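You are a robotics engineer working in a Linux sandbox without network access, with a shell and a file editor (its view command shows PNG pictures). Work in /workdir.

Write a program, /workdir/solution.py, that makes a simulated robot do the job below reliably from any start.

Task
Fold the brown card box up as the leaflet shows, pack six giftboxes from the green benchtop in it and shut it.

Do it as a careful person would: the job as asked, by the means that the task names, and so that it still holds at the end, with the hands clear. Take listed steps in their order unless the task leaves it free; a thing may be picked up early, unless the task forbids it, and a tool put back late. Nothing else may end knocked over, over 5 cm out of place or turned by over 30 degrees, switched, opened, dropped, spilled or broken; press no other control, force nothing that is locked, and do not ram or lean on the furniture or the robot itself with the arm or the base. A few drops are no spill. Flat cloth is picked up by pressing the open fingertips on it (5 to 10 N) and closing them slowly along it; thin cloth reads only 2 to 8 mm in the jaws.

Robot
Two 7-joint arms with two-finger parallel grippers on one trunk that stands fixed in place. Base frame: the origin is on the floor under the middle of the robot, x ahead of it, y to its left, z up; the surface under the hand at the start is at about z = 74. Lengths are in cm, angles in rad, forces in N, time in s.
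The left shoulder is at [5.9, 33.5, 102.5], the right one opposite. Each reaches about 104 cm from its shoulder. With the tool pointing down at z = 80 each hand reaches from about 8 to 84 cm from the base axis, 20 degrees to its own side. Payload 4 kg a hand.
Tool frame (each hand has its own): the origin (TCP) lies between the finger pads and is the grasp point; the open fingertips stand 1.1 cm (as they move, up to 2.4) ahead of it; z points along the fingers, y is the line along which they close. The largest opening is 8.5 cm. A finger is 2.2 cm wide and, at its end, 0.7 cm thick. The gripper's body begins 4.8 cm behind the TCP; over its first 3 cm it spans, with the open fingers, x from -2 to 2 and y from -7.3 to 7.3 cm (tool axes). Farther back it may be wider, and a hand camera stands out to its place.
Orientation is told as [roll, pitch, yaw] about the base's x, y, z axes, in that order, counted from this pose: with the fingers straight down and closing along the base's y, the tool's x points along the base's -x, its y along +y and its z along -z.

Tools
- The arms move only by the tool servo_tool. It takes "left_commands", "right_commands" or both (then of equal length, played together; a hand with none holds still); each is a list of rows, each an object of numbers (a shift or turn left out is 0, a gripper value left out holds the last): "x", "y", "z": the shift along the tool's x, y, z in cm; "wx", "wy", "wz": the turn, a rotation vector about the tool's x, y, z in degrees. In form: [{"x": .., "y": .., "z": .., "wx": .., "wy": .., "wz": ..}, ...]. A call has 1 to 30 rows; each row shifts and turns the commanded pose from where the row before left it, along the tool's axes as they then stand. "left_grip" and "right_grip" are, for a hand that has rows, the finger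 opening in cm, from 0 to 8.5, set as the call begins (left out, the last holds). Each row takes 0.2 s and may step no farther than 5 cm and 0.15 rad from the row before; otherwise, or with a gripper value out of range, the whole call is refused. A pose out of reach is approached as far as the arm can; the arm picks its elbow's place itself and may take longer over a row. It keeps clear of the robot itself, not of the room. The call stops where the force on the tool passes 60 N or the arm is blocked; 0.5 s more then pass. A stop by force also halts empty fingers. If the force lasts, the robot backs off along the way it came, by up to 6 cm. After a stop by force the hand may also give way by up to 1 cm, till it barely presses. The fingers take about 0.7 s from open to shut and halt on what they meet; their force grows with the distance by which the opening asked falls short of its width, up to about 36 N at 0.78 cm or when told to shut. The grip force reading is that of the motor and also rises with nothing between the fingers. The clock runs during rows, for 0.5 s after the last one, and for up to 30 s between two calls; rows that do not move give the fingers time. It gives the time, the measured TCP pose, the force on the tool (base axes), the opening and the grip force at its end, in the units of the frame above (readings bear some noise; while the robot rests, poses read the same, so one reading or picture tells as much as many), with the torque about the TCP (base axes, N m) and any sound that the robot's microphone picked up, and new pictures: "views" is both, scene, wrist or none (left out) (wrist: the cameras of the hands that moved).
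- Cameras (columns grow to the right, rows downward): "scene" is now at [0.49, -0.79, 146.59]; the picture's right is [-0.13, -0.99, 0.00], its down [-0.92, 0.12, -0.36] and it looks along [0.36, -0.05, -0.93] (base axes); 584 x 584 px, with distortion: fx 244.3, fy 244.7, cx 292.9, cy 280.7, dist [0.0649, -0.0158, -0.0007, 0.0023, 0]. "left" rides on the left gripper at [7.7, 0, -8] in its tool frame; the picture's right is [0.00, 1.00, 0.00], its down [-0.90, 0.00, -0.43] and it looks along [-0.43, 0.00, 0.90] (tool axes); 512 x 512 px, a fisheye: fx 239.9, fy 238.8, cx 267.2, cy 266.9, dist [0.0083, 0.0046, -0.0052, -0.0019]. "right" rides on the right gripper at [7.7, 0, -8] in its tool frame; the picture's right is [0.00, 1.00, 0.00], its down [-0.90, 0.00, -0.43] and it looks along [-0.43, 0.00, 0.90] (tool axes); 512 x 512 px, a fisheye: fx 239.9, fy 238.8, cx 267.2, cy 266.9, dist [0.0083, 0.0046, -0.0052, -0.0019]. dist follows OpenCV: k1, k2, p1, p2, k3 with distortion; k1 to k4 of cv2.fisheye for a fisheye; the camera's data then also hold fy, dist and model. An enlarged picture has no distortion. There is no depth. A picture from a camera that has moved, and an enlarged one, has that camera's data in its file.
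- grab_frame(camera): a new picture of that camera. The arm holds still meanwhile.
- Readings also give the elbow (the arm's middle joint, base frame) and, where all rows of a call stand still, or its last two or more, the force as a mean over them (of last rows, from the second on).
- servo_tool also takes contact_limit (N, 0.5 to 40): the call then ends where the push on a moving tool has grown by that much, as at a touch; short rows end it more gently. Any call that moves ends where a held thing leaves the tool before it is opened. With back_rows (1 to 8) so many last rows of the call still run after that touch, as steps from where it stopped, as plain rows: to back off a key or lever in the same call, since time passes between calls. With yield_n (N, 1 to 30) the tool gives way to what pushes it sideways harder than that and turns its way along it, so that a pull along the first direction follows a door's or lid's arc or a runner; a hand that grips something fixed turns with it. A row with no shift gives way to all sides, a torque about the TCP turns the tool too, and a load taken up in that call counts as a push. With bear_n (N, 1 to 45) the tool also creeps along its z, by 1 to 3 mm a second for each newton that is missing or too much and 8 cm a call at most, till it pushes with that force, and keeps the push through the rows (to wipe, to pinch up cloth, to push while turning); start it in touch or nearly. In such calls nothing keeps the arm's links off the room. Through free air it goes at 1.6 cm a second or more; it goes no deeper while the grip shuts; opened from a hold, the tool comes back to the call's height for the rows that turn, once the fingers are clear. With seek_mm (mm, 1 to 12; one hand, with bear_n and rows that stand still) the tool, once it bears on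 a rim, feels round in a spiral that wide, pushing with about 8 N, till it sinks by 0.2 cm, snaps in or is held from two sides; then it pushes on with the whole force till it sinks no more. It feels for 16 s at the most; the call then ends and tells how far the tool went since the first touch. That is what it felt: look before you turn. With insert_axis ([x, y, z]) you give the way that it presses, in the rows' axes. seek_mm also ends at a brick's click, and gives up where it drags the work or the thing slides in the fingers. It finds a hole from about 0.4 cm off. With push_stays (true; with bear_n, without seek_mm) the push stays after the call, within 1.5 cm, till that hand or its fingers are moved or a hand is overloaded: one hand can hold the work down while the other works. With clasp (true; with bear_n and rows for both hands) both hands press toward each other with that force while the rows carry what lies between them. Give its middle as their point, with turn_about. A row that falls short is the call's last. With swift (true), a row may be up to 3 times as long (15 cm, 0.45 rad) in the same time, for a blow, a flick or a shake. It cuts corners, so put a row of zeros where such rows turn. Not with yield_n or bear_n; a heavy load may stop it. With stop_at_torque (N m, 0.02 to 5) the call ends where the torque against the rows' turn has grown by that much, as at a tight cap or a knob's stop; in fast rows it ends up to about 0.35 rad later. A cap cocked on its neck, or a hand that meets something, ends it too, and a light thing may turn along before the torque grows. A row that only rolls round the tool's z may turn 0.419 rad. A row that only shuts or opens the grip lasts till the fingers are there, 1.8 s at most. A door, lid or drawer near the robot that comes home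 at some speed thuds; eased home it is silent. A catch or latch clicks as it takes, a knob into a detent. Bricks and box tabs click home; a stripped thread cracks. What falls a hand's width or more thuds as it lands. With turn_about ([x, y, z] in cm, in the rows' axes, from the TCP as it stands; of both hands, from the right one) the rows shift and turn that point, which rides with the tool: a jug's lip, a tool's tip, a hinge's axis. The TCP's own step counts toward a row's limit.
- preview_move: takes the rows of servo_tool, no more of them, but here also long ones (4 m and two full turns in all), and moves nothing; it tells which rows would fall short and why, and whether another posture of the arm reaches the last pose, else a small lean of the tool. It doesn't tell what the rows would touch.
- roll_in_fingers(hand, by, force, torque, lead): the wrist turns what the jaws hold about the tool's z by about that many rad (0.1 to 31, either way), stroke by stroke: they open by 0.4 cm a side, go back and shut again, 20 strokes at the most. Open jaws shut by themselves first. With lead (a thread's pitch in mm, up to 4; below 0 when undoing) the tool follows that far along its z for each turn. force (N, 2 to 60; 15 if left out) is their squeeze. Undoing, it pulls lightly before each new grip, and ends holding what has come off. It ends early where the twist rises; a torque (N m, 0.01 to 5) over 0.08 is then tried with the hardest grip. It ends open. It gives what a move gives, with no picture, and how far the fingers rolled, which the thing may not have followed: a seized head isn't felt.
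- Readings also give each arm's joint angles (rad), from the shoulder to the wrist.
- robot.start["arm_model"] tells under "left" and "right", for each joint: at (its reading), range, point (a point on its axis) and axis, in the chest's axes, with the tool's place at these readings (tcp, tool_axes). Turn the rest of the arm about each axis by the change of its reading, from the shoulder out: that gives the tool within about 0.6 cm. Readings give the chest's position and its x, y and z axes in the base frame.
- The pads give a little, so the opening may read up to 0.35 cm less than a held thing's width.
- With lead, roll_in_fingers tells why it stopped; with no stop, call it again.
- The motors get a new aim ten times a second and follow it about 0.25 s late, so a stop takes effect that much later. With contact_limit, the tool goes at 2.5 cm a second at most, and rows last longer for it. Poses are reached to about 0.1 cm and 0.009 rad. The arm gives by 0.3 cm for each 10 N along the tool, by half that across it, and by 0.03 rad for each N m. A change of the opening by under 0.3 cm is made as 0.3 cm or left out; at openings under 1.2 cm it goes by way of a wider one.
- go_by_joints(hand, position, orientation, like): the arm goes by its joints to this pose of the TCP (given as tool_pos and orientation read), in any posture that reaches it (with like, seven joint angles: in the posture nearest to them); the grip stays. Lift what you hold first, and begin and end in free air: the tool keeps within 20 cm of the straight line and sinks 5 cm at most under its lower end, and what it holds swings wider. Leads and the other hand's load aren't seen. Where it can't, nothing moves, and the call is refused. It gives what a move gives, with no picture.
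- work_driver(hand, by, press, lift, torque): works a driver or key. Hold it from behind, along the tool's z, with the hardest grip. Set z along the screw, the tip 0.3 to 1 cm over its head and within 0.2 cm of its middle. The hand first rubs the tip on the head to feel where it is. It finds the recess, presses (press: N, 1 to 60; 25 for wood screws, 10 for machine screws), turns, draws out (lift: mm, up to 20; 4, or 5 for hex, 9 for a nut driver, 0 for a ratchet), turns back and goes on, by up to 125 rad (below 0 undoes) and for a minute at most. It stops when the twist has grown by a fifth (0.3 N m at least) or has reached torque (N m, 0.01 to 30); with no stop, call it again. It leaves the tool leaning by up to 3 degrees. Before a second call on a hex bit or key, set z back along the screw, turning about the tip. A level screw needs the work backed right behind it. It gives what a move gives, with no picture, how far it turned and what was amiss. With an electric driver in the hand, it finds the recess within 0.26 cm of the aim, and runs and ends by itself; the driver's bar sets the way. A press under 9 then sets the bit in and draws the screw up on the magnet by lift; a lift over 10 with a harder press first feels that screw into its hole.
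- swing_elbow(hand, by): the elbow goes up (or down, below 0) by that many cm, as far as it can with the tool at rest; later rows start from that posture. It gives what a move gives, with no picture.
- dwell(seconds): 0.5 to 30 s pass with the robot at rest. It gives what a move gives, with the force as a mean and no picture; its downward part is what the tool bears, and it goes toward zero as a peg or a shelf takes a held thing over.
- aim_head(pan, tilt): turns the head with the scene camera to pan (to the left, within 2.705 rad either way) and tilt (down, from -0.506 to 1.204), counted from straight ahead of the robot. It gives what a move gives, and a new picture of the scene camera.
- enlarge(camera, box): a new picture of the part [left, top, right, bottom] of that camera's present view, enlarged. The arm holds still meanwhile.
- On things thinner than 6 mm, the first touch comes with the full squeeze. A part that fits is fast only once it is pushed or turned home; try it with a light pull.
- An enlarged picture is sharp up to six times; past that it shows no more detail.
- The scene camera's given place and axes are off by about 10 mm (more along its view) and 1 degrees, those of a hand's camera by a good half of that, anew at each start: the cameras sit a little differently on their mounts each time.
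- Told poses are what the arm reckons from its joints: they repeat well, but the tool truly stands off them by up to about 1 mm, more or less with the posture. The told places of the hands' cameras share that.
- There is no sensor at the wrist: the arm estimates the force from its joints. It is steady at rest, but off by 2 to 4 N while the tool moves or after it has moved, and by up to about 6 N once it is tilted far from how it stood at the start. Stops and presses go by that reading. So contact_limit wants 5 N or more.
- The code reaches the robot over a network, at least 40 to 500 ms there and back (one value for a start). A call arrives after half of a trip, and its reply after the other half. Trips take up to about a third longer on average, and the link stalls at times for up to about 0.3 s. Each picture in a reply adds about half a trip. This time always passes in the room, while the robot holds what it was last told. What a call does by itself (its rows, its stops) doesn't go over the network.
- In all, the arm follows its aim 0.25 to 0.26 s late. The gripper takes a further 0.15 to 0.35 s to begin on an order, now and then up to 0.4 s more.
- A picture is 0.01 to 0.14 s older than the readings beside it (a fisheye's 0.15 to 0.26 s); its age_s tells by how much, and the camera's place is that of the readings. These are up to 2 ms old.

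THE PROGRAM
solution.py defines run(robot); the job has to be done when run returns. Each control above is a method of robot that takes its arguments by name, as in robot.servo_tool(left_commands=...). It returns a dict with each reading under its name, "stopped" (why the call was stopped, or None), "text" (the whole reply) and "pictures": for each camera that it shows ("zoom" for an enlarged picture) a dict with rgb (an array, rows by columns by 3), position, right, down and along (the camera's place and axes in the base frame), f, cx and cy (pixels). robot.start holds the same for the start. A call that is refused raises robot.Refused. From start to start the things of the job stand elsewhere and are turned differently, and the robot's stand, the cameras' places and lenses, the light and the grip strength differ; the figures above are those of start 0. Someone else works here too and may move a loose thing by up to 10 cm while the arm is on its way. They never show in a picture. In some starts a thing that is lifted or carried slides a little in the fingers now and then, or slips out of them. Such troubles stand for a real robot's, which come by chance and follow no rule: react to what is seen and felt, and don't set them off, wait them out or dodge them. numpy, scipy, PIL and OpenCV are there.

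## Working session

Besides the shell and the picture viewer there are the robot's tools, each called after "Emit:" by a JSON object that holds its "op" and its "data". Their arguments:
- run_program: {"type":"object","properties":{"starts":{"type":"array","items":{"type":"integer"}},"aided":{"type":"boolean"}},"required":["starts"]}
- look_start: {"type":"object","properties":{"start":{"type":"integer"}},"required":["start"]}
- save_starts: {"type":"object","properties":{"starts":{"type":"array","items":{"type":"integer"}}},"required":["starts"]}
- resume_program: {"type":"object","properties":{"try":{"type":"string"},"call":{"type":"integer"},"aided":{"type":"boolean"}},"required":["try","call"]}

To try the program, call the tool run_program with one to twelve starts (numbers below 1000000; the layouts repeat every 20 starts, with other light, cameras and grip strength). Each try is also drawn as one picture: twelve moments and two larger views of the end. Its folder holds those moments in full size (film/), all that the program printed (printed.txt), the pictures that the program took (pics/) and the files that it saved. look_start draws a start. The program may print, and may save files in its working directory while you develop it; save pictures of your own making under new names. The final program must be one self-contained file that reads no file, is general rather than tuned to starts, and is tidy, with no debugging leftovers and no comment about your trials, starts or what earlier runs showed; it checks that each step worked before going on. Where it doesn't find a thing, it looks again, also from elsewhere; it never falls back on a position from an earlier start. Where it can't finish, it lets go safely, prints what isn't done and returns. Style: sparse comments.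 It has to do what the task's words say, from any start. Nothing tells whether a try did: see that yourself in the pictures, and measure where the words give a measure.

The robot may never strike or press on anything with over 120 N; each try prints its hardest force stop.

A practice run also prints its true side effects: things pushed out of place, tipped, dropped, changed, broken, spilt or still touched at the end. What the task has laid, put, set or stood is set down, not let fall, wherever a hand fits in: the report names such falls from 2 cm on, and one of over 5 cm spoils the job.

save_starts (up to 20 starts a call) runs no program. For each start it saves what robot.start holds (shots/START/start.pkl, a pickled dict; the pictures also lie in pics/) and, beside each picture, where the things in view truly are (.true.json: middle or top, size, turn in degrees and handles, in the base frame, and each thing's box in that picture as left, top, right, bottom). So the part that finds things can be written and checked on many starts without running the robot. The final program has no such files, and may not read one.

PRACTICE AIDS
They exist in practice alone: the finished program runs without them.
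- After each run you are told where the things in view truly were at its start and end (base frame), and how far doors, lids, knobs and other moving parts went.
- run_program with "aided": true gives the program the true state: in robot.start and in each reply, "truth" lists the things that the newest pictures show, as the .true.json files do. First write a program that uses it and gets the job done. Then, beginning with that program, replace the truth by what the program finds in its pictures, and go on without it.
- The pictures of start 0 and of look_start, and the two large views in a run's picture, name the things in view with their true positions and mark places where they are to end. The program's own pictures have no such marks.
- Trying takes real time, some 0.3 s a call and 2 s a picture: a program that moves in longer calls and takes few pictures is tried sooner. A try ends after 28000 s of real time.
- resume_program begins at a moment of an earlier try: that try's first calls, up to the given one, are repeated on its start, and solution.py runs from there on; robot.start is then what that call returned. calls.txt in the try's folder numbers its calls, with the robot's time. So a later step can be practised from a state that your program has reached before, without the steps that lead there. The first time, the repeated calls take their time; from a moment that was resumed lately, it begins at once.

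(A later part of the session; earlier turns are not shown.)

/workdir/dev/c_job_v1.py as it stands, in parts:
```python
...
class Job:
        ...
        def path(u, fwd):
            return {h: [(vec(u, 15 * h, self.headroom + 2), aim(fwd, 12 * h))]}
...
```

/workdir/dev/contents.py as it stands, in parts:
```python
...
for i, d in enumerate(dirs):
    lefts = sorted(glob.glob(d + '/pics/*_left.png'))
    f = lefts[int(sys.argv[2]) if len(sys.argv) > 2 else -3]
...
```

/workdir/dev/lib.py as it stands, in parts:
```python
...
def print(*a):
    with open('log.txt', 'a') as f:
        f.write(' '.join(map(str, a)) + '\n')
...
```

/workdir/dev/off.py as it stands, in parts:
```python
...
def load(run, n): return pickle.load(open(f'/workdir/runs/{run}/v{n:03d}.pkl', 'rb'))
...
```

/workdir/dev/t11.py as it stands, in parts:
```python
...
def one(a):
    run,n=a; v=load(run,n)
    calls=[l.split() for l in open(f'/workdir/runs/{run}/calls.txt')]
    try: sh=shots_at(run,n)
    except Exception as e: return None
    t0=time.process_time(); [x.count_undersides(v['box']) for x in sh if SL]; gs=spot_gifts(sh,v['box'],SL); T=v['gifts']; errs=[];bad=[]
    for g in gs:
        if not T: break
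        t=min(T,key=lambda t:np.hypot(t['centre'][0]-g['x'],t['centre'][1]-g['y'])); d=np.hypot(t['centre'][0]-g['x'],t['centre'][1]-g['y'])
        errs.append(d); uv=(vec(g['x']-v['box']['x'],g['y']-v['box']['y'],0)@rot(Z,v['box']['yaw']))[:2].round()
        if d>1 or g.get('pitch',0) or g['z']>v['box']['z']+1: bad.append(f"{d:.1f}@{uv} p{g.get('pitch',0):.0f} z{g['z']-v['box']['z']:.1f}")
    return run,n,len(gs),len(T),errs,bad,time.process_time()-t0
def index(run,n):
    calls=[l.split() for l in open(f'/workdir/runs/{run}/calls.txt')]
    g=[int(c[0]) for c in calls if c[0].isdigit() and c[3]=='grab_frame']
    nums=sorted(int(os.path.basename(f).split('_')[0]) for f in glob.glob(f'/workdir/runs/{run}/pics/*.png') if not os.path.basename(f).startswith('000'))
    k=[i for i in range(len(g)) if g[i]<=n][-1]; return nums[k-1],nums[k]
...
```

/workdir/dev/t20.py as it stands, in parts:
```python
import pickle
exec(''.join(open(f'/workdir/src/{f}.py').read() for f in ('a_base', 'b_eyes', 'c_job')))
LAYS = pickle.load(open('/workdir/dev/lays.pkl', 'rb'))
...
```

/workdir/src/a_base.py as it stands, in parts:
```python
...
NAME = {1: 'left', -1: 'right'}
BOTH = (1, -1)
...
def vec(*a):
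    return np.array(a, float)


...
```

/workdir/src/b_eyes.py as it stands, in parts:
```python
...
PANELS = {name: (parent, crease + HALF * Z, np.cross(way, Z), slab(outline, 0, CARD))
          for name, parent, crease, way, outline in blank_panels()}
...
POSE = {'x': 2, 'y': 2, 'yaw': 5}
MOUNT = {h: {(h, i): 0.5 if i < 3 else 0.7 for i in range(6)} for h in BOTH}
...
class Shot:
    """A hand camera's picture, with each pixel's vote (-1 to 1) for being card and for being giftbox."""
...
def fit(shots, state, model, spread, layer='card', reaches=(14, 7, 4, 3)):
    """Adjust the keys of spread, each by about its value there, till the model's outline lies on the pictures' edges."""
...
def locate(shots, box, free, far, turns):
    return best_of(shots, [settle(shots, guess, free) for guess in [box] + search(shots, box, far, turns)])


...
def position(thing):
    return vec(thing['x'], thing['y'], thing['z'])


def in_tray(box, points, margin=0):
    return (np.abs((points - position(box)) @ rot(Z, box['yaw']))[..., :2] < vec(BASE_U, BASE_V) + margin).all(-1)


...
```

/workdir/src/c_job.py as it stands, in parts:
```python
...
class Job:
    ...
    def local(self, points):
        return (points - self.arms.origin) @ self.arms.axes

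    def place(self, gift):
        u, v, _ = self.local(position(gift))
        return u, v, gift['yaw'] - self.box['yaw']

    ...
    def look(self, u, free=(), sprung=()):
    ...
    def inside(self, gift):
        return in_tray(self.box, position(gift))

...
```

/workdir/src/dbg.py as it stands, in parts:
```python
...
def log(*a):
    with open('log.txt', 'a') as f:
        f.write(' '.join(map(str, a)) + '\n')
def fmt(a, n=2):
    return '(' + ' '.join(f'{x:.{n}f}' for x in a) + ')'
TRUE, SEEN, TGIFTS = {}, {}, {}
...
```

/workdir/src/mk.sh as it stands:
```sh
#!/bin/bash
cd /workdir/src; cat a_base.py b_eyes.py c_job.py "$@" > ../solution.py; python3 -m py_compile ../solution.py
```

View /tmp/s219.png

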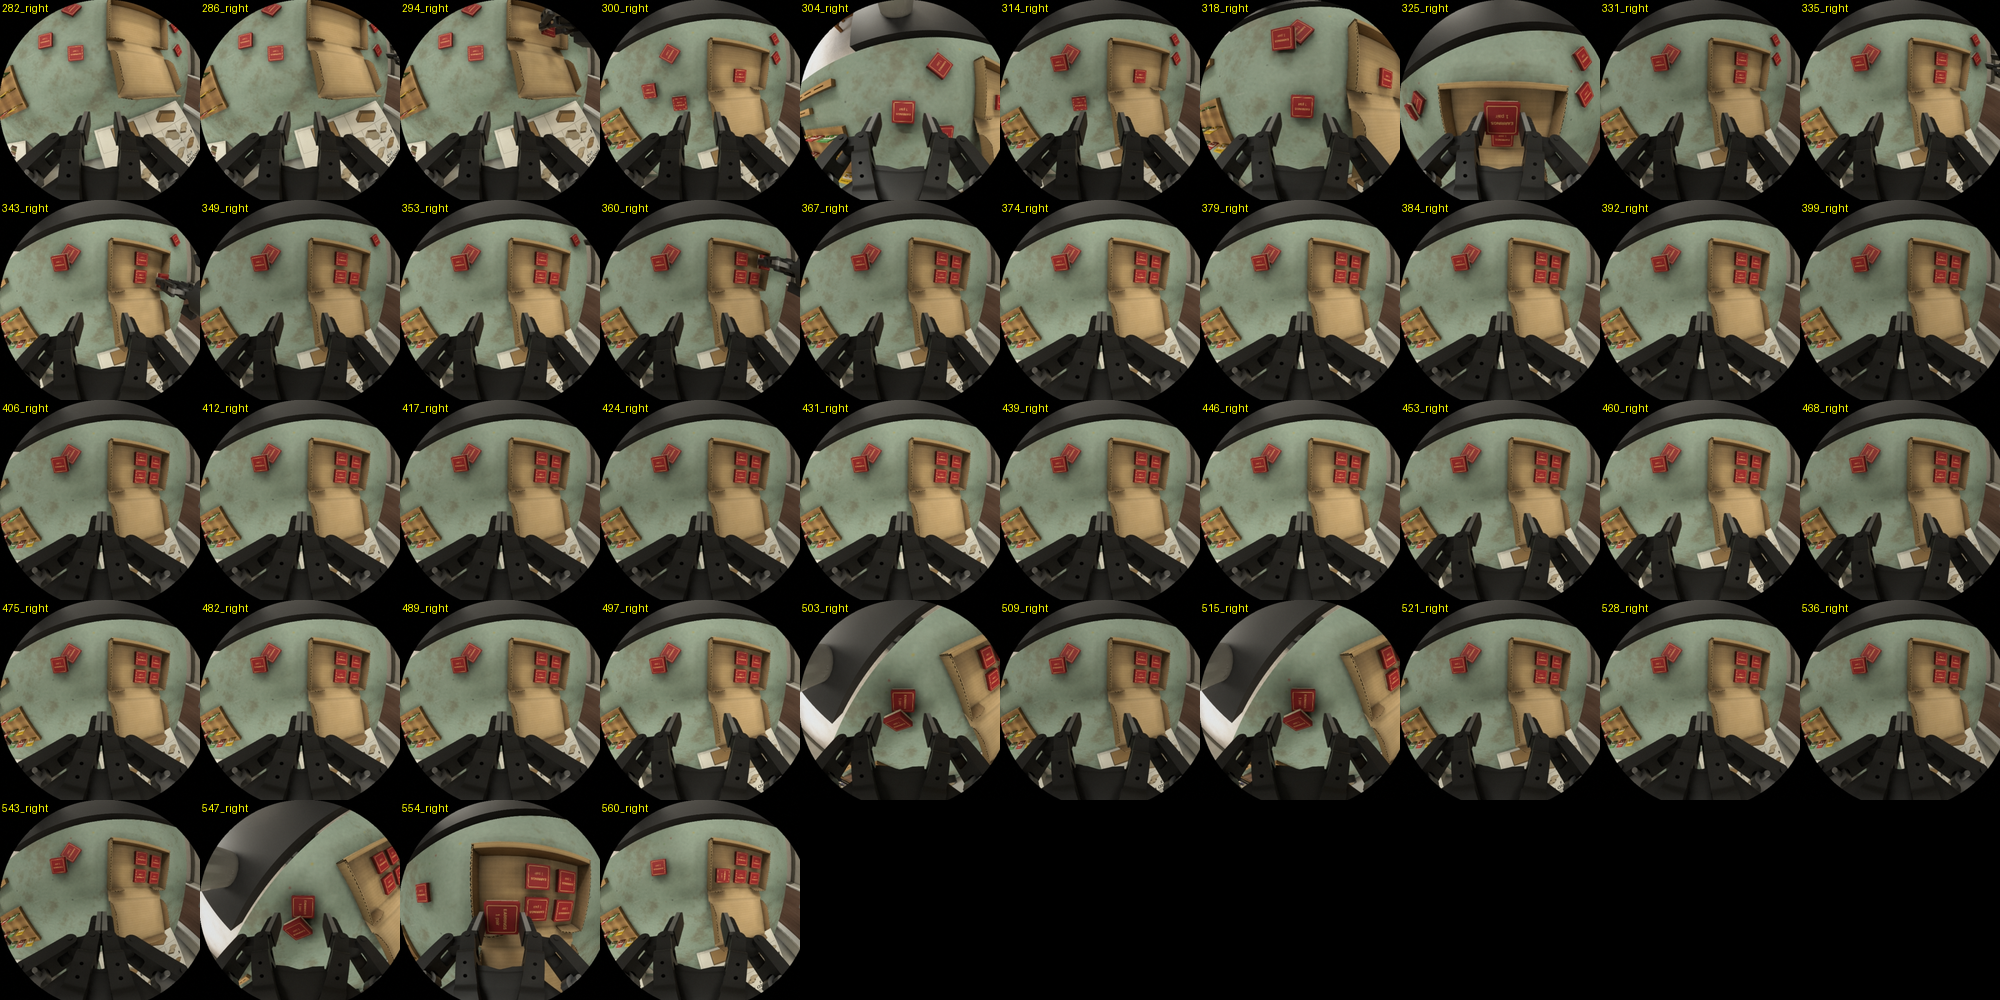

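```bash
cd /workdir && cat src/dbg.py src/res.py; sed -n 385,631p solution.py
```

```text
# ---- development hooks ----
import pickle, sys, traceback, time
def log(*a):
    with open('log.txt', 'a') as f:
        f.write(' '.join(map(str, a)) + '\n')
def fmt(a, n=2):
    return '(' + ' '.join(f'{x:.{n}f}' for x in a) + ')'
TRUE, SEEN, TGIFTS = {}, {}, {}
class Spy:
    def __init__(s, robot):
        s.__dict__.update(robot=robot, n=0, start=robot.start, Refused=robot.Refused, last=robot.start)
        read_truth(robot.start)
    def __getattr__(s, name):
        def call(**kw):
            s.n += 1
            s.last = getattr(s.robot, name)(**kw)
            read_truth(s.last)
            return s.last
        return call
def read_truth(r):
    for t in r.get('truth', []):
        if t['name'] == 'brown card box':
            a = t['tilt']; yaw = t['yaw'] + 90; k = BASE_U * (1 - cs(a)[0])
            SEEN.update(x=t['centre'][0] - k * cs(yaw)[0], y=t['centre'][1] - k * cs(yaw)[1], yaw=yaw, tilt=a)
        elif 'now' in t:
            SEEN[t['name'][15:]] = t['now']
        elif t['name'] == 'giftbox':
            TGIFTS[tuple(t['centre'])] = t
    TRUE.update(SEEN)
GROUPS = (('T', ['tilt']), ('S', ['left side', 'right side']), ('EF', ['left front ear', 'right front ear']), ('EB', ['left back ear', 'right back ear']),
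          ('F', ['front wall', 'wall top', 'inner wall']), ('B', ['back wall', 'lid', 'lid flap']), ('W', ['left lid wing', 'right lid wing']))
def show(seen):
    return ' '.join(tag + ':' + '/'.join(f'{seen[n]:.0f}' if n in seen else '?' for n in names) for tag, names in GROUPS if any(abs(seen.get(n, 0)) > 0.5 for n in names))
def caller(skip):
    f = sys._getframe(2)
    while f.f_code.co_name in skip: f = f.f_back
    return f
_grab, _track, _find, _calib = Eyes.grab, Eyes.track, Eyes.find_gifts, Eyes.calibrate
def d_grab(e):
    SEEN.clear(); TGIFTS.clear(); return _grab(e)
def d_track(e, free=(), wide=False, sprung=()):
    before = dict(e.box); t0 = time.time(); ok = _track(e, free, wide, sprung); b = e.box; who = caller(()).f_code.co_name
    pickle.dump(dict(before=before, box=dict(b), seen=dict(SEEN), true=dict(TRUE), gifts=list(TGIFTS.values()), free=free, known=e.gifts, width={h: JOB.arms.width(h) for h in BOTH}), open(f'v{e.robot.n:03d}.pkl', 'wb'))
    o = f'[{e.robot.n}] {who} sh{overlap(e.shots, b, box_slabs)[1]:.2f}'; bad = not ok
    if apart(b, before, 0.2) > 0.7 and not wide: o += f" MOVED{fmt((vec(b['x'] - before['x'], b['y'] - before['y'], 0) @ rot(Z, b['yaw']))[:2], 1)}{b['yaw'] - before['yaw']:+.0f}"
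    if 'x' in SEEN:
        d = vec(b['x'] - SEEN['x'], b['y'] - SEEN['y'], 0) @ rot(Z, b['yaw']); dy = b['yaw'] - SEEN['yaw']
        o += f' err{fmt(d[:2], 1)}{dy:+.1f}'; bad |= who != 'survey' and (np.abs(d).max() > 0.32 or abs(dy) > 1.5)
    o += ''.join(f" {n}={b[n]:.0f}" + (f"({SEEN[n]:.0f})" if n in SEEN else '') for n in free)
    bad |= any(abs(b[n] - SEEN.get(n, b[n])) > 6 for n in free)
    log(('!' if bad else ' ') + o, '|' if free else '', show(SEEN) if free else '', '' if ok else 'LOST')
    return ok
def d_find(e, shots):
    seen = _find(e, shots); bad = []
    for g in seen if TGIFTS and caller(()).f_code.co_name != 'survey' else []:
        p = min(TGIFTS, key=lambda p: np.hypot(p[0] - g['x'], p[1] - g['y'])); d = np.hypot(p[0] - g['x'], p[1] - g['y'])
        if d > 1: bad.append(f"{d:.1f}@{fmt(JOB.place(g), 0)}")
    if bad or len(e.gifts) != 6: log(f'{"!" if bad else " "}[{e.robot.n}] gifts seen {len(seen)} known {len(e.gifts)} true {len(TGIFTS)}', *bad)
    return seen
def d_calib(e, shots, **spread):
    z = e.box['z']; ok = _calib(e, shots, **spread)
    log(f" calib {'' if ok else 'FAILED '}z {z:.2f}>{e.box['z']:.2f}", fmt([overlap([s], e.box, box_slabs)[1] for s in shots]) if spread else ''); return ok
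Eyes.grab, Eyes.track, Eyes.find_gifts, Eyes.calibrate = d_grab, d_track, d_find, d_calib
_choose, _play, _retreat, _pack_one, _fit_gift = Arms.choose, Arms.play, Job.retreat, Job.pack_one, fit_gift
def d_choose(s, options, paths):
    o = _choose(s, options, paths); k = [x is o for x in s.rank(options, paths)].index(True)
    m = min(s.margin(h, *p) for h, path in paths(*o).items() for p in path)
    who = sys._getframe(1).f_code.co_name; bad = 'fall short' in s.robot.last['text']
    if o is not options[0] or m < 4 or bad: log(f'{"!" if m < 1 or k or bad else " "}  {who} {fmt(o, 1) if who != "plan_tilt" else (round(max((b for a, b in o[0]), key=abs), 1), o[1])} room {m:.1f} rank {k}', s.robot.last['text'][:130] if bad else '')
    return o
_untwist = Arms.untwist
def d_untwist(s, h):
    q = s.reply[NAME[h] + '_joint angles'][5:]; _untwist(s, h); r = s.reply[NAME[h] + '_joint angles'][5:]
    if min(q) < 0: log(f'{"!" if min(r) < 0 else " "}  [{s.robot.n}] untwist {h} {q} > {r}')
Arms.untwist = d_untwist
def d_play(s, paths, grip=None, step=4.0, **kw):
    f = caller(('move', 'press', 'play', '_play')) if 0 else sys._getframe(1)
    while f.f_code.co_name in ('move', 'press', 'x_play'): f = f.f_back
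    try:
        _play(s, paths, grip, step, **kw)
    finally:
        with open('moves.txt', 'a') as o:
            o.write(f'[{s.robot.n}] {f.f_code.co_name}:{f.f_lineno} ' + ' | '.join(f"{NAME[h][0]} {fmt(s.pose(h)[0])} d{fmt(s.pose(h, True)[0] - s.pose(h)[0], 1)} F{fmt(s.force(h), 0)} w{s.width(h):.2f} s{swivel(s, h):.0f} q{fmt(np.degrees(s.reply[NAME[h] + '_joint angles'])[4:], 0)}" for h in paths) + ' ' + str(s.reply.get('heard', '')) + '\n')
        extra = [l for l in s.reply['text'].split('\n') if not l.startswith(('left_', 'right_', 'chest', 'head', 't:', 'stops so far')) and 'joints allow a turn' not in l]
        if extra and not (f.f_code.co_name == 'set_down' and 'as was asked' in extra[0]):
            log(f'{" " if "click" in extra[0] else "!"}  [{s.robot.n}] {f.f_code.co_name}:{f.f_lineno}', ' '.join(extra)[:200])
def swivel(s, h):
    p, R = s.tool(h); out = p - 31 * R[:, 2] - s.shoulder[h]; out /= np.linalg.norm(out)
    up = Z - out * out[2]; up /= np.linalg.norm(up); e = vec(*s.reply[NAME[h] + '_elbow']) - s.shoulder[h]
    return -h * np.degrees(np.arctan2(e @ np.cross(out, up), e @ up))
def d_retreat(j):
    if sys.exc_info()[1]: log('!RETREAT', [f'{f.name}:{f.lineno}' for f in traceback.extract_tb(sys.exc_info()[2]) if f.name not in ('move', 'd_play', 'play', 'check', 'ensure', 'd_pack_one')][-3:], str(sys.exc_info()[1])[:60])
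    _retreat(j)
def d_pack_one(j, g):
    r = j.plan_grasp(g); log(f'{"!" if r[0] < 0.3 or g["pitch"] or j.inside(g) else " "}  [{j.arms.robot.n}] gift {fmt(j.place(g), 0)} p{g["pitch"]} z{g["z"] - j.box["z"]:.1f} room {r[0]:.1f} slot {r[2]}'); _pack_one(j, g)
def fit_gift(shots, box, gift, others=(), **spread):
    out = _fit_gift(shots, box, gift, others, **spread)
    if spread:
        g = out[0]; t = min(TGIFTS, key=lambda p: abs(p[2] - g['z'] - 0.8) + np.hypot(p[0] - g['x'], p[1] - g['y']), default=None)
        loc = lambda x, y, z: fmt((vec(x - gift['x'], y - gift['y'], z - gift['z']) @ rot(Z, box['yaw'])), 1)
        log(f"   held {loc(g['x'], g['y'], g['z'])} p{g['pitch']:.0f} {out[1]:.2f}/{out[2]:.2f}", f"true {loc(t[0], t[1], t[2] - 0.8)} t{TGIFTS[t].get('tilt')}" if t else '')
    return out
Arms.choose, Arms.play, Job.retreat, Job.pack_one = d_choose, d_play, d_retreat, d_pack_one
def run(robot):
    global JOB
    if RESUME: robot.start['pictures'] = {n: dict(rgb=np.full((8, 8, 3), 99), cx=0, cy=0, f=1, right=X, down=Y, along=Z) for n in ('left', 'right')}
    JOB = Job(Spy(robot)); t0 = time.time()
    try:
        steps = list(JOB.steps())
        if RESUME:
            st = pickle.loads(RESUME)
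            JOB.eyes.box.update(st['box']); JOB.eyes.gifts = [{'pitch': 0, **g} for g in st['gifts']]; JOB.__dict__.update(st['job']); JOB.arms.__dict__.update(st['arms'])
            TRUE.update(st['true']); JOB.arms.robot.n = st['call']; JOB.set_frame()
        for i in STEPS or range(len(steps)):
            log(f'-- step {i} at call {JOB.arms.robot.n}')
            pickle.dump(dict(box=JOB.box, gifts=JOB.eyes.gifts, job={k: v for k, v in JOB.__dict__.items() if k not in ('arms', 'eyes', 'box')}, true=TRUE, call=JOB.arms.robot.n,
                             arms={k: getattr(JOB.arms, k) for k in ('command', 'grip', 'origin', 'axes')}), open(f'state{i}.pkl', 'wb'))
            JOB.ensure(*steps[i][1:])
        log(f'!DONE {JOB.arms.robot.n} calls {time.time() - t0:.0f}s', show(TRUE))
    except Exception:
        log('!CRASH', [f'{f.name}:{f.lineno}' for f in traceback.extract_tb(sys.exc_info()[2])][1:], repr(sys.exc_info()[1]))
        JOB.arms.robot.grab_frame(camera='scene')
STEPS = RESUME = None
def peek(tag=''):
    JOB.eyes.grab(); log('!  peek', tag, show(SEEN))
# usage: res.py RUNDIR STEP [LAST] -> writes x_res.py (state at the start of STEP), prints the call to resume from
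import sys, pickle, re
run, step = sys.argv[1], int(sys.argv[2])
last = int(sys.argv[3]) if len(sys.argv) > 3 else 13
st = pickle.load(open(f'/workdir/runs/{run}/state{step}.pkl', 'rb'))
open('/workdir/src/x_res.py', 'w').write(f'\nSTEPS = list(range({step}, {last + 1}))\nRESUME = {pickle.dumps(st)!r}\n')
print('resume at call', st['call'])
        depth = np.array([np.concatenate([(shot.project(points[which], trial) * normal).sum(1)
                                          for shot, (which, normal, _) in zip(shots, found)])
                          for trial, points in zip(trials, map(middles, trials))])
        slopes, offset = (depth[1:] - depth[0]).T * scale / 0.01, np.concatenate([f[2] for f in found])
        step = np.zeros(len(keys))
        for _ in range(4):
            weighted = slopes.T * 0.3 / (1 + ((offset - slopes @ step) / (0.3 * reach)) ** 2)
            step = np.linalg.solve(weighted @ slopes + np.eye(len(keys)), weighted @ offset - moved)
        moved += step
        state.update({key: state[key] + change for key, change in zip(keys, step * scale)})
    return state


def overlap(shots, state, model, layer='card'):
    """The votes within the model's outline: their sum, and their share of all that are cast there."""
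    votes = np.concatenate([getattr(shot, layer)[shot.silhouette(model(state), state) > 0] for shot in shots])
    return votes.sum(), votes.sum() / (np.abs(votes).sum() + 200)


def search(shots, box, far, turns):
    """Rough poses, best first, that put the panels on card and their surroundings off it."""
    here = {**box, 'x': 0, 'y': 0, 'yaw': 0}
    on = np.vstack([(s[1, ::5] - s[1].mean(0)) * 0.75 + s[1].mean(0) for s in box_slabs(here)])
    ring = np.vstack([slab(mirrored((-7 - d, 10 + d), (27 + d, 10 + d)), box['z'], 0)[0, ::5] for d in (2, 5.5, 10)])
    shifts = np.stack(np.meshgrid(*[np.arange(-far, far + 0.1, 1.5)] * 2, [0]), -1).reshape(-1, 1, 3) + (box['x'], box['y'], 0)
    scores = np.zeros((len(turns), len(shifts)))
    for shot in shots:
        covered = cv2.dilate(shot.silhouette(box_slabs(box), box), np.ones((9, 9)))
        off = ring[sample(covered, shot.project(ring @ rot(Z, box['yaw']).T + (box['x'], box['y'], 0), box)) == 0]
        for row, turn in zip(scores, turns):
            for points, sign in ((on, 1), (off, -1)):
                votes = sample(shot.card, shot.project(points @ rot(Z, box['yaw'] + turn).T + shifts, box))
                row += sign * votes.sum(1) / max(len(points), 1)
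    best = np.argsort(-scores.max(1))[:3]
    return [{**box, 'yaw': box['yaw'] + turns[k], **dict(zip('xy', shifts[scores[k].argmax(), 0]))} for k in best]


def settle(shots, box, free):
    """The box that best explains the pictures, near a guess; the angles named in free may be far from it."""
    box = fit(shots, box, box_slabs, POSE, reaches=(14, 7))
    for name in free:
        guess = box[name]
        box[name] = max(np.r_[guess, 0:STOPS.get(name, 150) + 1:6], key=lambda angle: (
            overlap(shots, {**box, name: angle}, box_slabs)[0] - 2 * abs(angle - guess)))
    loose = {name: 2 for name in PANELS if box[name] and name not in free}
    fitted = fit(shots, box, box_slabs, {**POSE, **loose, **dict.fromkeys(free, 10)}, reaches=(10, 5, 3))
    return {**fitted, **{name: box[name] for name in loose}}


def best_of(shots, boxes):
    """The first of the boxes that explains the pictures about as well as any."""
    scores = vec(*[overlap(shots, box, box_slabs)[0] for box in boxes])
    return boxes[np.flatnonzero(scores >= scores.max() - 30)[0]]


def locate(shots, box, free, far, turns):
    return best_of(shots, [settle(shots, guess, free) for guess in [box] + search(shots, box, far, turns)])


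def ear_angle(shots, box, name):
    """Inside the box an ear has no outline against the bench, but its cut edge shows as a dark line."""
    end, h = np.sign(PANELS[name][3][0, 0, :2])
    tip = np.abs(PANELS[name][3][0, :, 0]).max()
    u = np.linspace(EAR_U + 0.8, tip - 0.2, 30)
    edge = np.c_[end * u, h * ramp(u, [tip - 1.9, tip], [13.85, 12.9]), np.full(30, HALF)]
    dark = [cv2.morphologyEx(shot.light[..., 0], cv2.MORPH_BLACKHAT, np.ones((9, 9))) for shot in shots]
    R, t = panel_frames(box)['tilt']
    slot = slab([(-6.8, 3.5 * h), (-6.8, 7.7 * h), (-6, 7.7 * h), (-6, 3.5 * h)], 0, CARD) @ R.T + t
    dark = [image * (1 - shot.silhouette([slot], box)) for shot, image in zip(shots, dark)]

    def darkness(angle):
        R, t = panel_frames({**box, name: angle})[name]
        return sum(np.sqrt(sample(image, shot.project(edge @ R.T + t, box))).mean() for shot, image in zip(shots, dark))

    return max(range(-40, 151, 2), key=darkness)


def fit_gift(shots, box, gift, others=(), **spread):
    """A giftbox's pose near a guess, and how well (0 to 1) the pictures bear it out."""
    beside = [s for other in others for s in gift_slabs(other)]
    state = fit(shots, {**box, **gift}, lambda g: gift_slabs(g) + beside, {'x': 1, 'y': 1, 'yaw': 10, **spread}, 'gift',
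                (8, 4, 3))
    filled = overlap(shots, state, gift_slabs, 'gift')[1]
    offsets = np.concatenate([shot.edges(gift_slabs(state), state, 'gift', 4)[2] for shot in shots])
    return {key: state[key] for key in gift}, filled, (np.abs(offsets) < 1.5).sum() / len(shots) / GIFT_SLAB.shape[1]


def explained(shots, box, gift, others=()):
    """The votes that this giftbox alone accounts for; those against it may be owed to shade or a wall, and count less."""
    beside = [s for other in others for s in gift_slabs(other)]
    return sum(np.maximum(shot.gift, -0.3)[shot.silhouette(gift_slabs(gift), box) > shot.silhouette(beside, box)].sum()
               for shot in shots)


def tumbled(shots, box, flat, others):
    """A giftbox that has slipped may lean, stand on edge or lie on another; the way that best explains the pictures."""
    shifts = np.stack(np.meshgrid(*[np.arange(-3, 3.1, 0.3)] * 2, [0]), -1).reshape(-1, 1, 1, 3)
    ways = [flat]
    for pitch, under in TUMBLES:
        c, s = cs(pitch)
        z = flat['z'] + under + (GIFT * s + GIFT_HEIGHT * (c - 1)) / 2
        guesses = [{**flat, 'z': z, 'pitch': pitch, 'yaw': yaw} for yaw in range(0, 360, 15)]
        rims = np.array([gift_slabs(guess)[0].reshape(-1, 3) for guess in guesses])
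        tops = (0.85 * rims + 0.15 * rims.mean(1, keepdims=True))[:, np.argsort(-rims[0, :, 2], kind='stable')[:30:2]]
        votes = sum(sample(shot.gift, shot.project(tops + shifts, box)).mean(2) for shot in shots)
        shift, k = np.unravel_index(ndimage.uniform_filter1d(votes, 2, 1, mode='wrap').argmax(), votes.shape)
        ways.append({**guesses[k], **dict(zip('xy', shifts[shift, 0, 0, :2] + (flat['x'], flat['y'])))})

    scores = vec(*[explained(shots, box, way, others) for way in ways])
    return ways[scores.argmax()] if scores[0] < 0.85 * scores.max() > 100 else flat


def spot_gifts(shots, box, slipped, cell=0.3, far=42):
    """The giftboxes round the box and in it."""
    steps = np.arange(-far, far, cell)
    grid = np.stack(np.meshgrid(steps + box['x'], steps + box['y'], box['z'] + GIFT_HEIGHT, indexing='ij'), -1)[:, :, 0]
    votes, weights = 0, 1e-12
    for shot in shots:
        vote, ray = sample(shot.gift, shot.project(grid, box)), shot.picture['position'] - grid
        walled_off = in_tray(box, grid) != in_tray(box, grid + ray * (RIM - GIFT_HEIGHT) / ray[..., 2:])
        weight = np.abs(vote) * ~(walled_off & (vote < 0)) / np.linalg.norm(ray, axis=2) ** 4
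        votes, weights = votes + vote * weight, weights + weight
    votes = np.maximum(votes / weights, 0).astype(np.float32)
    patch = np.stack(np.meshgrid(*[np.arange(-12, 13) * cell] * 2, indexing='ij'), -1)
    scores = []
    for yaw in range(0, 90, 10):
        out = np.abs(patch @ rot(Z, yaw)[:2, :2]).max(2) - GIFT / 2
        inside, ring = out < 0, (out > 0) & (out < 0.7)
        scores.append(cv2.filter2D(votes, -1, inside / inside.sum() - 0.5 * ring / ring.sum()))
    yaws, scores, guesses = 10.0 * np.argmax(scores, 0), np.max(scores, 0), []
    scores[in_tray(box, grid, 7)] += 0.15 * slipped
    while scores.max() > 0.35 and len(guesses) < 14:
        at = np.unravel_index(scores.argmax(), scores.shape)
        packed = in_tray(box, grid[at])
        guesses.append({'x': grid[at][0], 'y': grid[at][1], 'z': box['z'] + CARD * packed, 'yaw': yaws[at], 'pitch': 0})
        scores[np.linalg.norm(grid - grid[at], axis=2) < 3.8] = 0
    gifts = []
    for k, guess in enumerate(guesses):
        others = gifts + guesses[k + 1:]
        shot = max(shots, key=lambda s: overlap([s], {**box, **guess}, gift_slabs, 'gift')[0])
        flat, filled, rim = fit_gift([shot], box, guess, others)
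        jumbled = slipped and in_tray(box, position(flat), 7)
        gift = tumbled(shots, box, flat, others) if jumbled else flat
        if gift is not flat or filled > 0.35 and rim > 0.3 or jumbled and filled > 0.6:
            gifts.append(gift)

    def own_share(gift):
        return explained(shots, box, gift, [g for g in gifts if g is not gift]) / max(explained(shots, box, gift), 1)

    while slipped and gifts and min(map(own_share, gifts)) < 0.35:
        gifts.remove(min(gifts, key=own_share))
    return gifts


def position(thing):
    return vec(thing['x'], thing['y'], thing['z'])


def in_tray(box, points, margin=0):
    return (np.abs((points - position(box)) @ rot(Z, box['yaw']))[..., :2] < vec(BASE_U, BASE_V) + margin).all(-1)


def apart(a, b, per_degree=0.0):
    return np.hypot(a['x'] - b['x'], a['y'] - b['y']) + per_degree * abs(a['yaw'] - b['yaw'])


class Eyes:
    """Keeps track of the box's pose and crease angles, of the cameras' mounts and of the giftboxes."""

    def __init__(self, robot, arms):
        self.robot, self.arms, self.gifts, self.slipped = robot, arms, [], False
        self.shots = [self.shot(h, robot.start) for h in BOTH]
        self.box = dict.fromkeys(['yaw', *PANELS, *MOUNT[1], *MOUNT[-1]], 0.0)
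        x, y, _ = np.mean([arms.tool(h)[0] for h in BOTH], 0)
        self.box.update(x=x, y=y, z=BENCH)

    def shot(self, h, reply):
        shot = Shot(h, reply['pictures'][NAME[h]], self.arms.width(h))
        if self.slipped:
            shot.count_undersides(self.box)
        return shot

    def grab(self):
        self.shots = [self.shot(h, self.robot.grab_frame(camera=NAME[h])) for h in BOTH]
        return self.shots

    def explain(self, guess, free, wide):
        if wide:
            return locate(self.shots, guess, free, 27, range(-48, 49, 6))
        box = settle(self.shots, guess, free)
        if apart(box, guess, 0.2) > 1 or overlap(self.shots, box, box_slabs)[1] < 0.88:
            return locate(self.shots, guess, free, 12, range(-30, 31, 5))
        return box

    def track(self, free=(), wide=False, sprung=()):
        """Find the box in the last pictures, and measure the angles named in free; tells whether it was found.

        sprung lists the angles that the box may have instead, if the last fold has not held.
        """
        ears = [name for name in free if name.endswith('ear')]
        guesses = [self.box] + [{**self.box, **angles} for angles in sprung]
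        box = best_of(self.shots, [self.explain(guess, [n for n in free if n not in ears], wide) for guess in guesses])
        if overlap(self.shots, box, box_slabs)[1] < 0.55:
            return False
        for name in ears:
            box[name] = ear_angle([s for s in self.shots if name.startswith(NAME[s.hand])], box, name)
        for gift in self.gifts:
            if gift['z'] > self.box['z'] + HALF and in_tray(self.box, position(gift)):
                turn = box['yaw'] - self.box['yaw']
                x, y, _ = position(box) + rot(Z, turn) @ (position(gift) - position(self.box))
                gift.update(x=x, y=y, yaw=gift['yaw'] + turn)
        self.box.update(box)
        return True

    def calibrate(self, shots, **spread):
        """Fit the cameras' mounts to several views of the flat blank; tells whether all the views agree."""
        box = fit(shots, self.box, box_slabs, {**POSE, **MOUNT[1], **MOUNT[-1], **spread})
        agreed = all(overlap([shot], box, box_slabs)[1] > 0.85 for shot in shots)
        if agreed:
            self.box.update(box)
        return agreed

    def find_gifts(self, shots):
        """Those seen now, and those seen before whose places may be hidden."""
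        seen = spot_gifts(shots, self.box, self.slipped)
        hidden = [g for g in self.gifts if all(apart(g, s) > 3 for s in seen)]
        hidden.sort(key=lambda g: -overlap(shots, {**self.box, **g}, gift_slabs, 'gift')[1])
        self.gifts = seen + hidden[:max(GIFTS - len(seen), 0)]
        return seen

    def forget(self, gift):
        self.gifts = [g for g in self.gifts if apart(g, gift) > 2]


TRIES = 4
SLOTS = [(3.1, 0), (3.1, 5.9), (-2.4, 5.9), (-2.4, -5.9), (3.1, -5.9), (-2.4, 0)]  # in the left hand's order
FOOTPRINT = vec(*[(u, v) for u in (-2.1, 0, 2.1) for v in (-2.1, 0, 2.1)], *mirrored((-1.1, 3.4), (1.1, 3.4)))


class Job:
    def __init__(self, robot):
        self.arms = Arms(robot)
        self.eyes = Eyes(robot, self.arms)
        self.box = self.eyes.box
        self.holder = self.home = None
        self.set_frame()
```

```bash
cd /workdir && cat > src/res_clean.py <<'EOF'
# usage: res_clean.py RUNDIR PIC x y yaw -> x_res.py for resuming the packing of a clean-build try after left picture PIC
import sys, glob, os, json, pickle, types
import numpy as np
from PIL import Image
ns = {}
exec(''.join(open(f'/workdir/src/{f}').read() for f in ('a_base.py', 'b_eyes.py', 'c_job.py')), ns)
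globals().update(ns)
d, pic = '/workdir/runs/' + sys.argv[1], int(sys.argv[2])
def shot(n, h, opening):
    f = f'{d}/pics/{n + (h < 0 and n > 0):03d}_{NAME[h]}'
    p = {k: np.array(v) if isinstance(v, list) else v for k, v in json.load(open(f + '.json')).items()}
    p['rgb'] = np.array(Image.open(f + '.png').convert('RGB'))
    return Shot(h, p, opening)
nums = [int(os.path.basename(f)[:3]) for f in sorted(glob.glob(d + '/pics/*_left.png'))][1:]
grabs = [int(l.split()[0]) for l in open(d + '/calls.txt') if 'grab_frame' in l]
call = grabs[2 * nums.index(pic) + 1]
box = dict.fromkeys(['yaw', *PANELS, *MOUNT[1], *MOUNT[-1]], 0.0)
box.update(zip(('x', 'y', 'yaw'), map(float, sys.argv[3:6])), z=74.0)
views = [shot(n, h, 0) for n in nums[:3] for h in BOTH]
for _ in range(2):
    box = fit(views, box, box_slabs, {**POSE, **MOUNT[1], **MOUNT[-1]})
home = position(box)
box.update({n: 90.0 for n in PANELS if n != 'tilt'}, **{'back wall': 38.0, 'lid': 0.0, 'lid flap': 68.0})
box = locate([shot(pic, h, 4.8) for h in BOTH], box, ['back wall'], 12, range(-30, 31, 5))
print({k: round(float(box[k]), 2) for k in ('x', 'y', 'yaw', 'back wall')})
st = dict(box=box, gifts=[], job=dict(holder=None, home=home), true={}, call=call, arms={})
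pickle.dump(st, open(d + '/state12.pkl', 'wb'))
open('/workdir/src/x_res.py', 'w').write(f'\nSTEPS = [12, 13]\nRESUME = {pickle.dumps(st)!r}\n')
print('resume at call', call)
EOF
cat runs/076_start219/pics/366_left.json; echo; python3 src/res_clean.py 076_start219 366 35.1 -9.0 -13; cat > src/x_exp.py <<'EOF'

_pack = Job.pack
def x_pack(j):
    j.eyes.slipped = True; j.look(6)
    log('true', [(fmt(j.local(vec(*p)), 1), t['yaw'], t.get('tilt')) for p, t in TGIFTS.items() if not in_tray(j.box, vec(*p))])
    _pack(j)
Job.pack = x_pack
_look = Job.look
def x_look(j, *a, **k):
    r = _look(j, *a, **k)
    log('   true', *[f"{fmt(j.local(vec(*p)), 1)} y{t['yaw'] - j.box['yaw']:.0f} t{t.get('tilt')}" for p, t in TGIFTS.items() if not in_tray(j.box, vec(*p))],
        '| seen', *[f"{fmt(j.place(g), 1)} p{g['pitch']} z{g['z'] - j.box['z']:.1f}" for g in j.eyes.gifts if not j.inside(g)])
    return r
Job.look = x_look
EOF
src/mk.sh dbg.py x_res.py x_exp.py
```

```text
{"position": [36.77, 9.16, 100.78], "right": [0.2255, 0.9517, -0.2084], "down": [0.8976, -0.1196, 0.4244], "along": [0.379, -0.2827, -0.8811], "f": 239.9, "cx": 267.2, "cy": 266.9, "fy": 238.8, "dist": [0.0083, 0.0046, -0.0052, -0.0019], "model": "fisheye", "age_s": 0.211}
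{'x': 34.57, 'y': -8.09, 'yaw': -13.2, 'back wall': 36.32}
resume at call 322
```

Emit:
{"op": "resume_program", "data": {"try": "076_start219", "call": 322, "aided": true}}

```text
start 219: the program ran to its end; ended at 1096 s after 259 calls; force stops 0; side effects: none; picture: runs/077_start219/film.png
truly, at the start (base frame, cm): brown card box middle [35.1, -9.0, 74.1], turned -103.0 degrees; giftbox middle [24.9, 11.6, 74.8], turned -61.0 degrees; brown card box inside top [35.2, -9.1, 74.3], turned -103.0 degrees; giftbox middle [40.9, -28.8, 74.8], turned -102.0 degrees; giftbox middle [33.0, 11.1, 74.8], turned -58.0 degrees; giftbox middle [34.2, -36.1, 74.8], turned -103.0 degrees; giftbox middle [43.6, 10.9, 74.8], turned -55.0 degrees; giftbox middle [26.5, -27.2, 74.8], turned -48.0 degrees; yellow earring card middle [48.5, -53.4, 77.5], turned -90.0 degrees; yellow earring card middle [42.7, -53.4, 77.5], turned -90.0 degrees; brown card box left side middle [37.7, 2.8, 74.1], turned to 0.0 degrees (shut 90.0, open 0.0); red earring card middle [48.5, -60.0, 77.5], turned -90.0 degrees; brown card box left front ear middle [28.7, 4.8, 74.1], turned to 0.0 degrees (shut 90.0, open 0.0); brown card box left back ear middle [46.5, 0.8, 74.1], turned to 0.0 degrees (shut 90.0, open 0.0); green earring card middle [36.9, -53.4, 77.5], turned -90.0 degrees; green earring card middle [42.7, -60.0, 77.5], turned -90.0 degrees
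truly, at the end (base frame, cm): brown card box inside top [34.6, -8.1, 74.3], turned -104.0 degrees; brown card box right lid wing middle [32.6, -17.5, 76.6], turned to 95.4 degrees (shut 90.0, open 0.0); brown card box right side middle [32.0, -18.0, 76.1], turned to 89.8 degrees (shut 90.0, open 0.0); brown card box left lid wing middle [37.1, 1.1, 76.6], turned to 94.0 degrees (shut 90.0, open 0.0); brown card box left side middle [36.8, 1.8, 76.1], turned to 89.8 degrees (shut 90.0, open 0.0); brown card box lid middle [35.1, -8.3, 78.0], turned to 93.4 degrees (shut 90.0, open 0.0); brown card box back wall middle [41.5, -9.8, 76.1], turned to 86.8 degrees (shut 90.0, open 0.0); brown card box wall top middle [27.7, -6.5, 78.0], turned to 93.5 degrees (shut 90.0, open 0.0); brown card box lid flap middle [28.5, -6.7, 76.5], turned to 85.8 degrees (shut 90.0, open 0.0); brown card box inner wall middle [28.1, -6.6, 76.1], turned to 85.5 degrees (shut 90.0, open 0.0); brown card box front wall middle [27.4, -6.4, 76.1], turned to 89.2 degrees (shut 90.0, open 0.0); green earring card middle [36.9, -53.4, 77.5], turned -90.0 degrees; yellow earring card middle [42.7, -53.4, 77.5], turned -90.0 degrees; yellow earring card middle [48.5, -53.4, 77.5], turned -90.0 degrees; red earring card middle [36.9, -60.0, 77.5], turned -90.0 degrees; green earring card middle [42.7, -60.0, 77.5], turned -90.0 degrees
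truly, parts that move: brown card box left side turns from 90 (shut) to 0 (open) degrees: 0 at the start, 0 to 147.1 on the way, 89.8 at the end; brown card box left front ear turns from 90 (shut) to 0 (open) degrees: 0 at the start, -31.1 to 153.4 on the way, 89.5 at the end; brown card box left back ear turns from 90 (shut) to 0 (open) degrees: 0 at the start, -31.1 to 154.3 on the way, 89.3 at the end; brown card box right back ear turns from 90 (shut) to 0 (open) degrees: 0 at the start, -36.6 to 152.9 on the way, 89.3 at the end; brown card box right side turns from 90 (shut) to 0 (open) degrees: 0 at the start, 0 to 148.4 on the way, 89.8 at the end; brown card box right lid wing turns from 90 (shut) to 0 (open) degrees: 0 at the start, 0 to 160.4 on the way, 95.4 at the end; brown card box front wall turns from 90 (shut) to 0 (open) degrees: -0 at the start, -0 to 90.7 on the way, 89.2 at the end; brown card box back wall turns from 90 (shut) to 0 (open) degrees: -0 at the start, -0.6 to 90.6 on the way, 86.8 at the end
```

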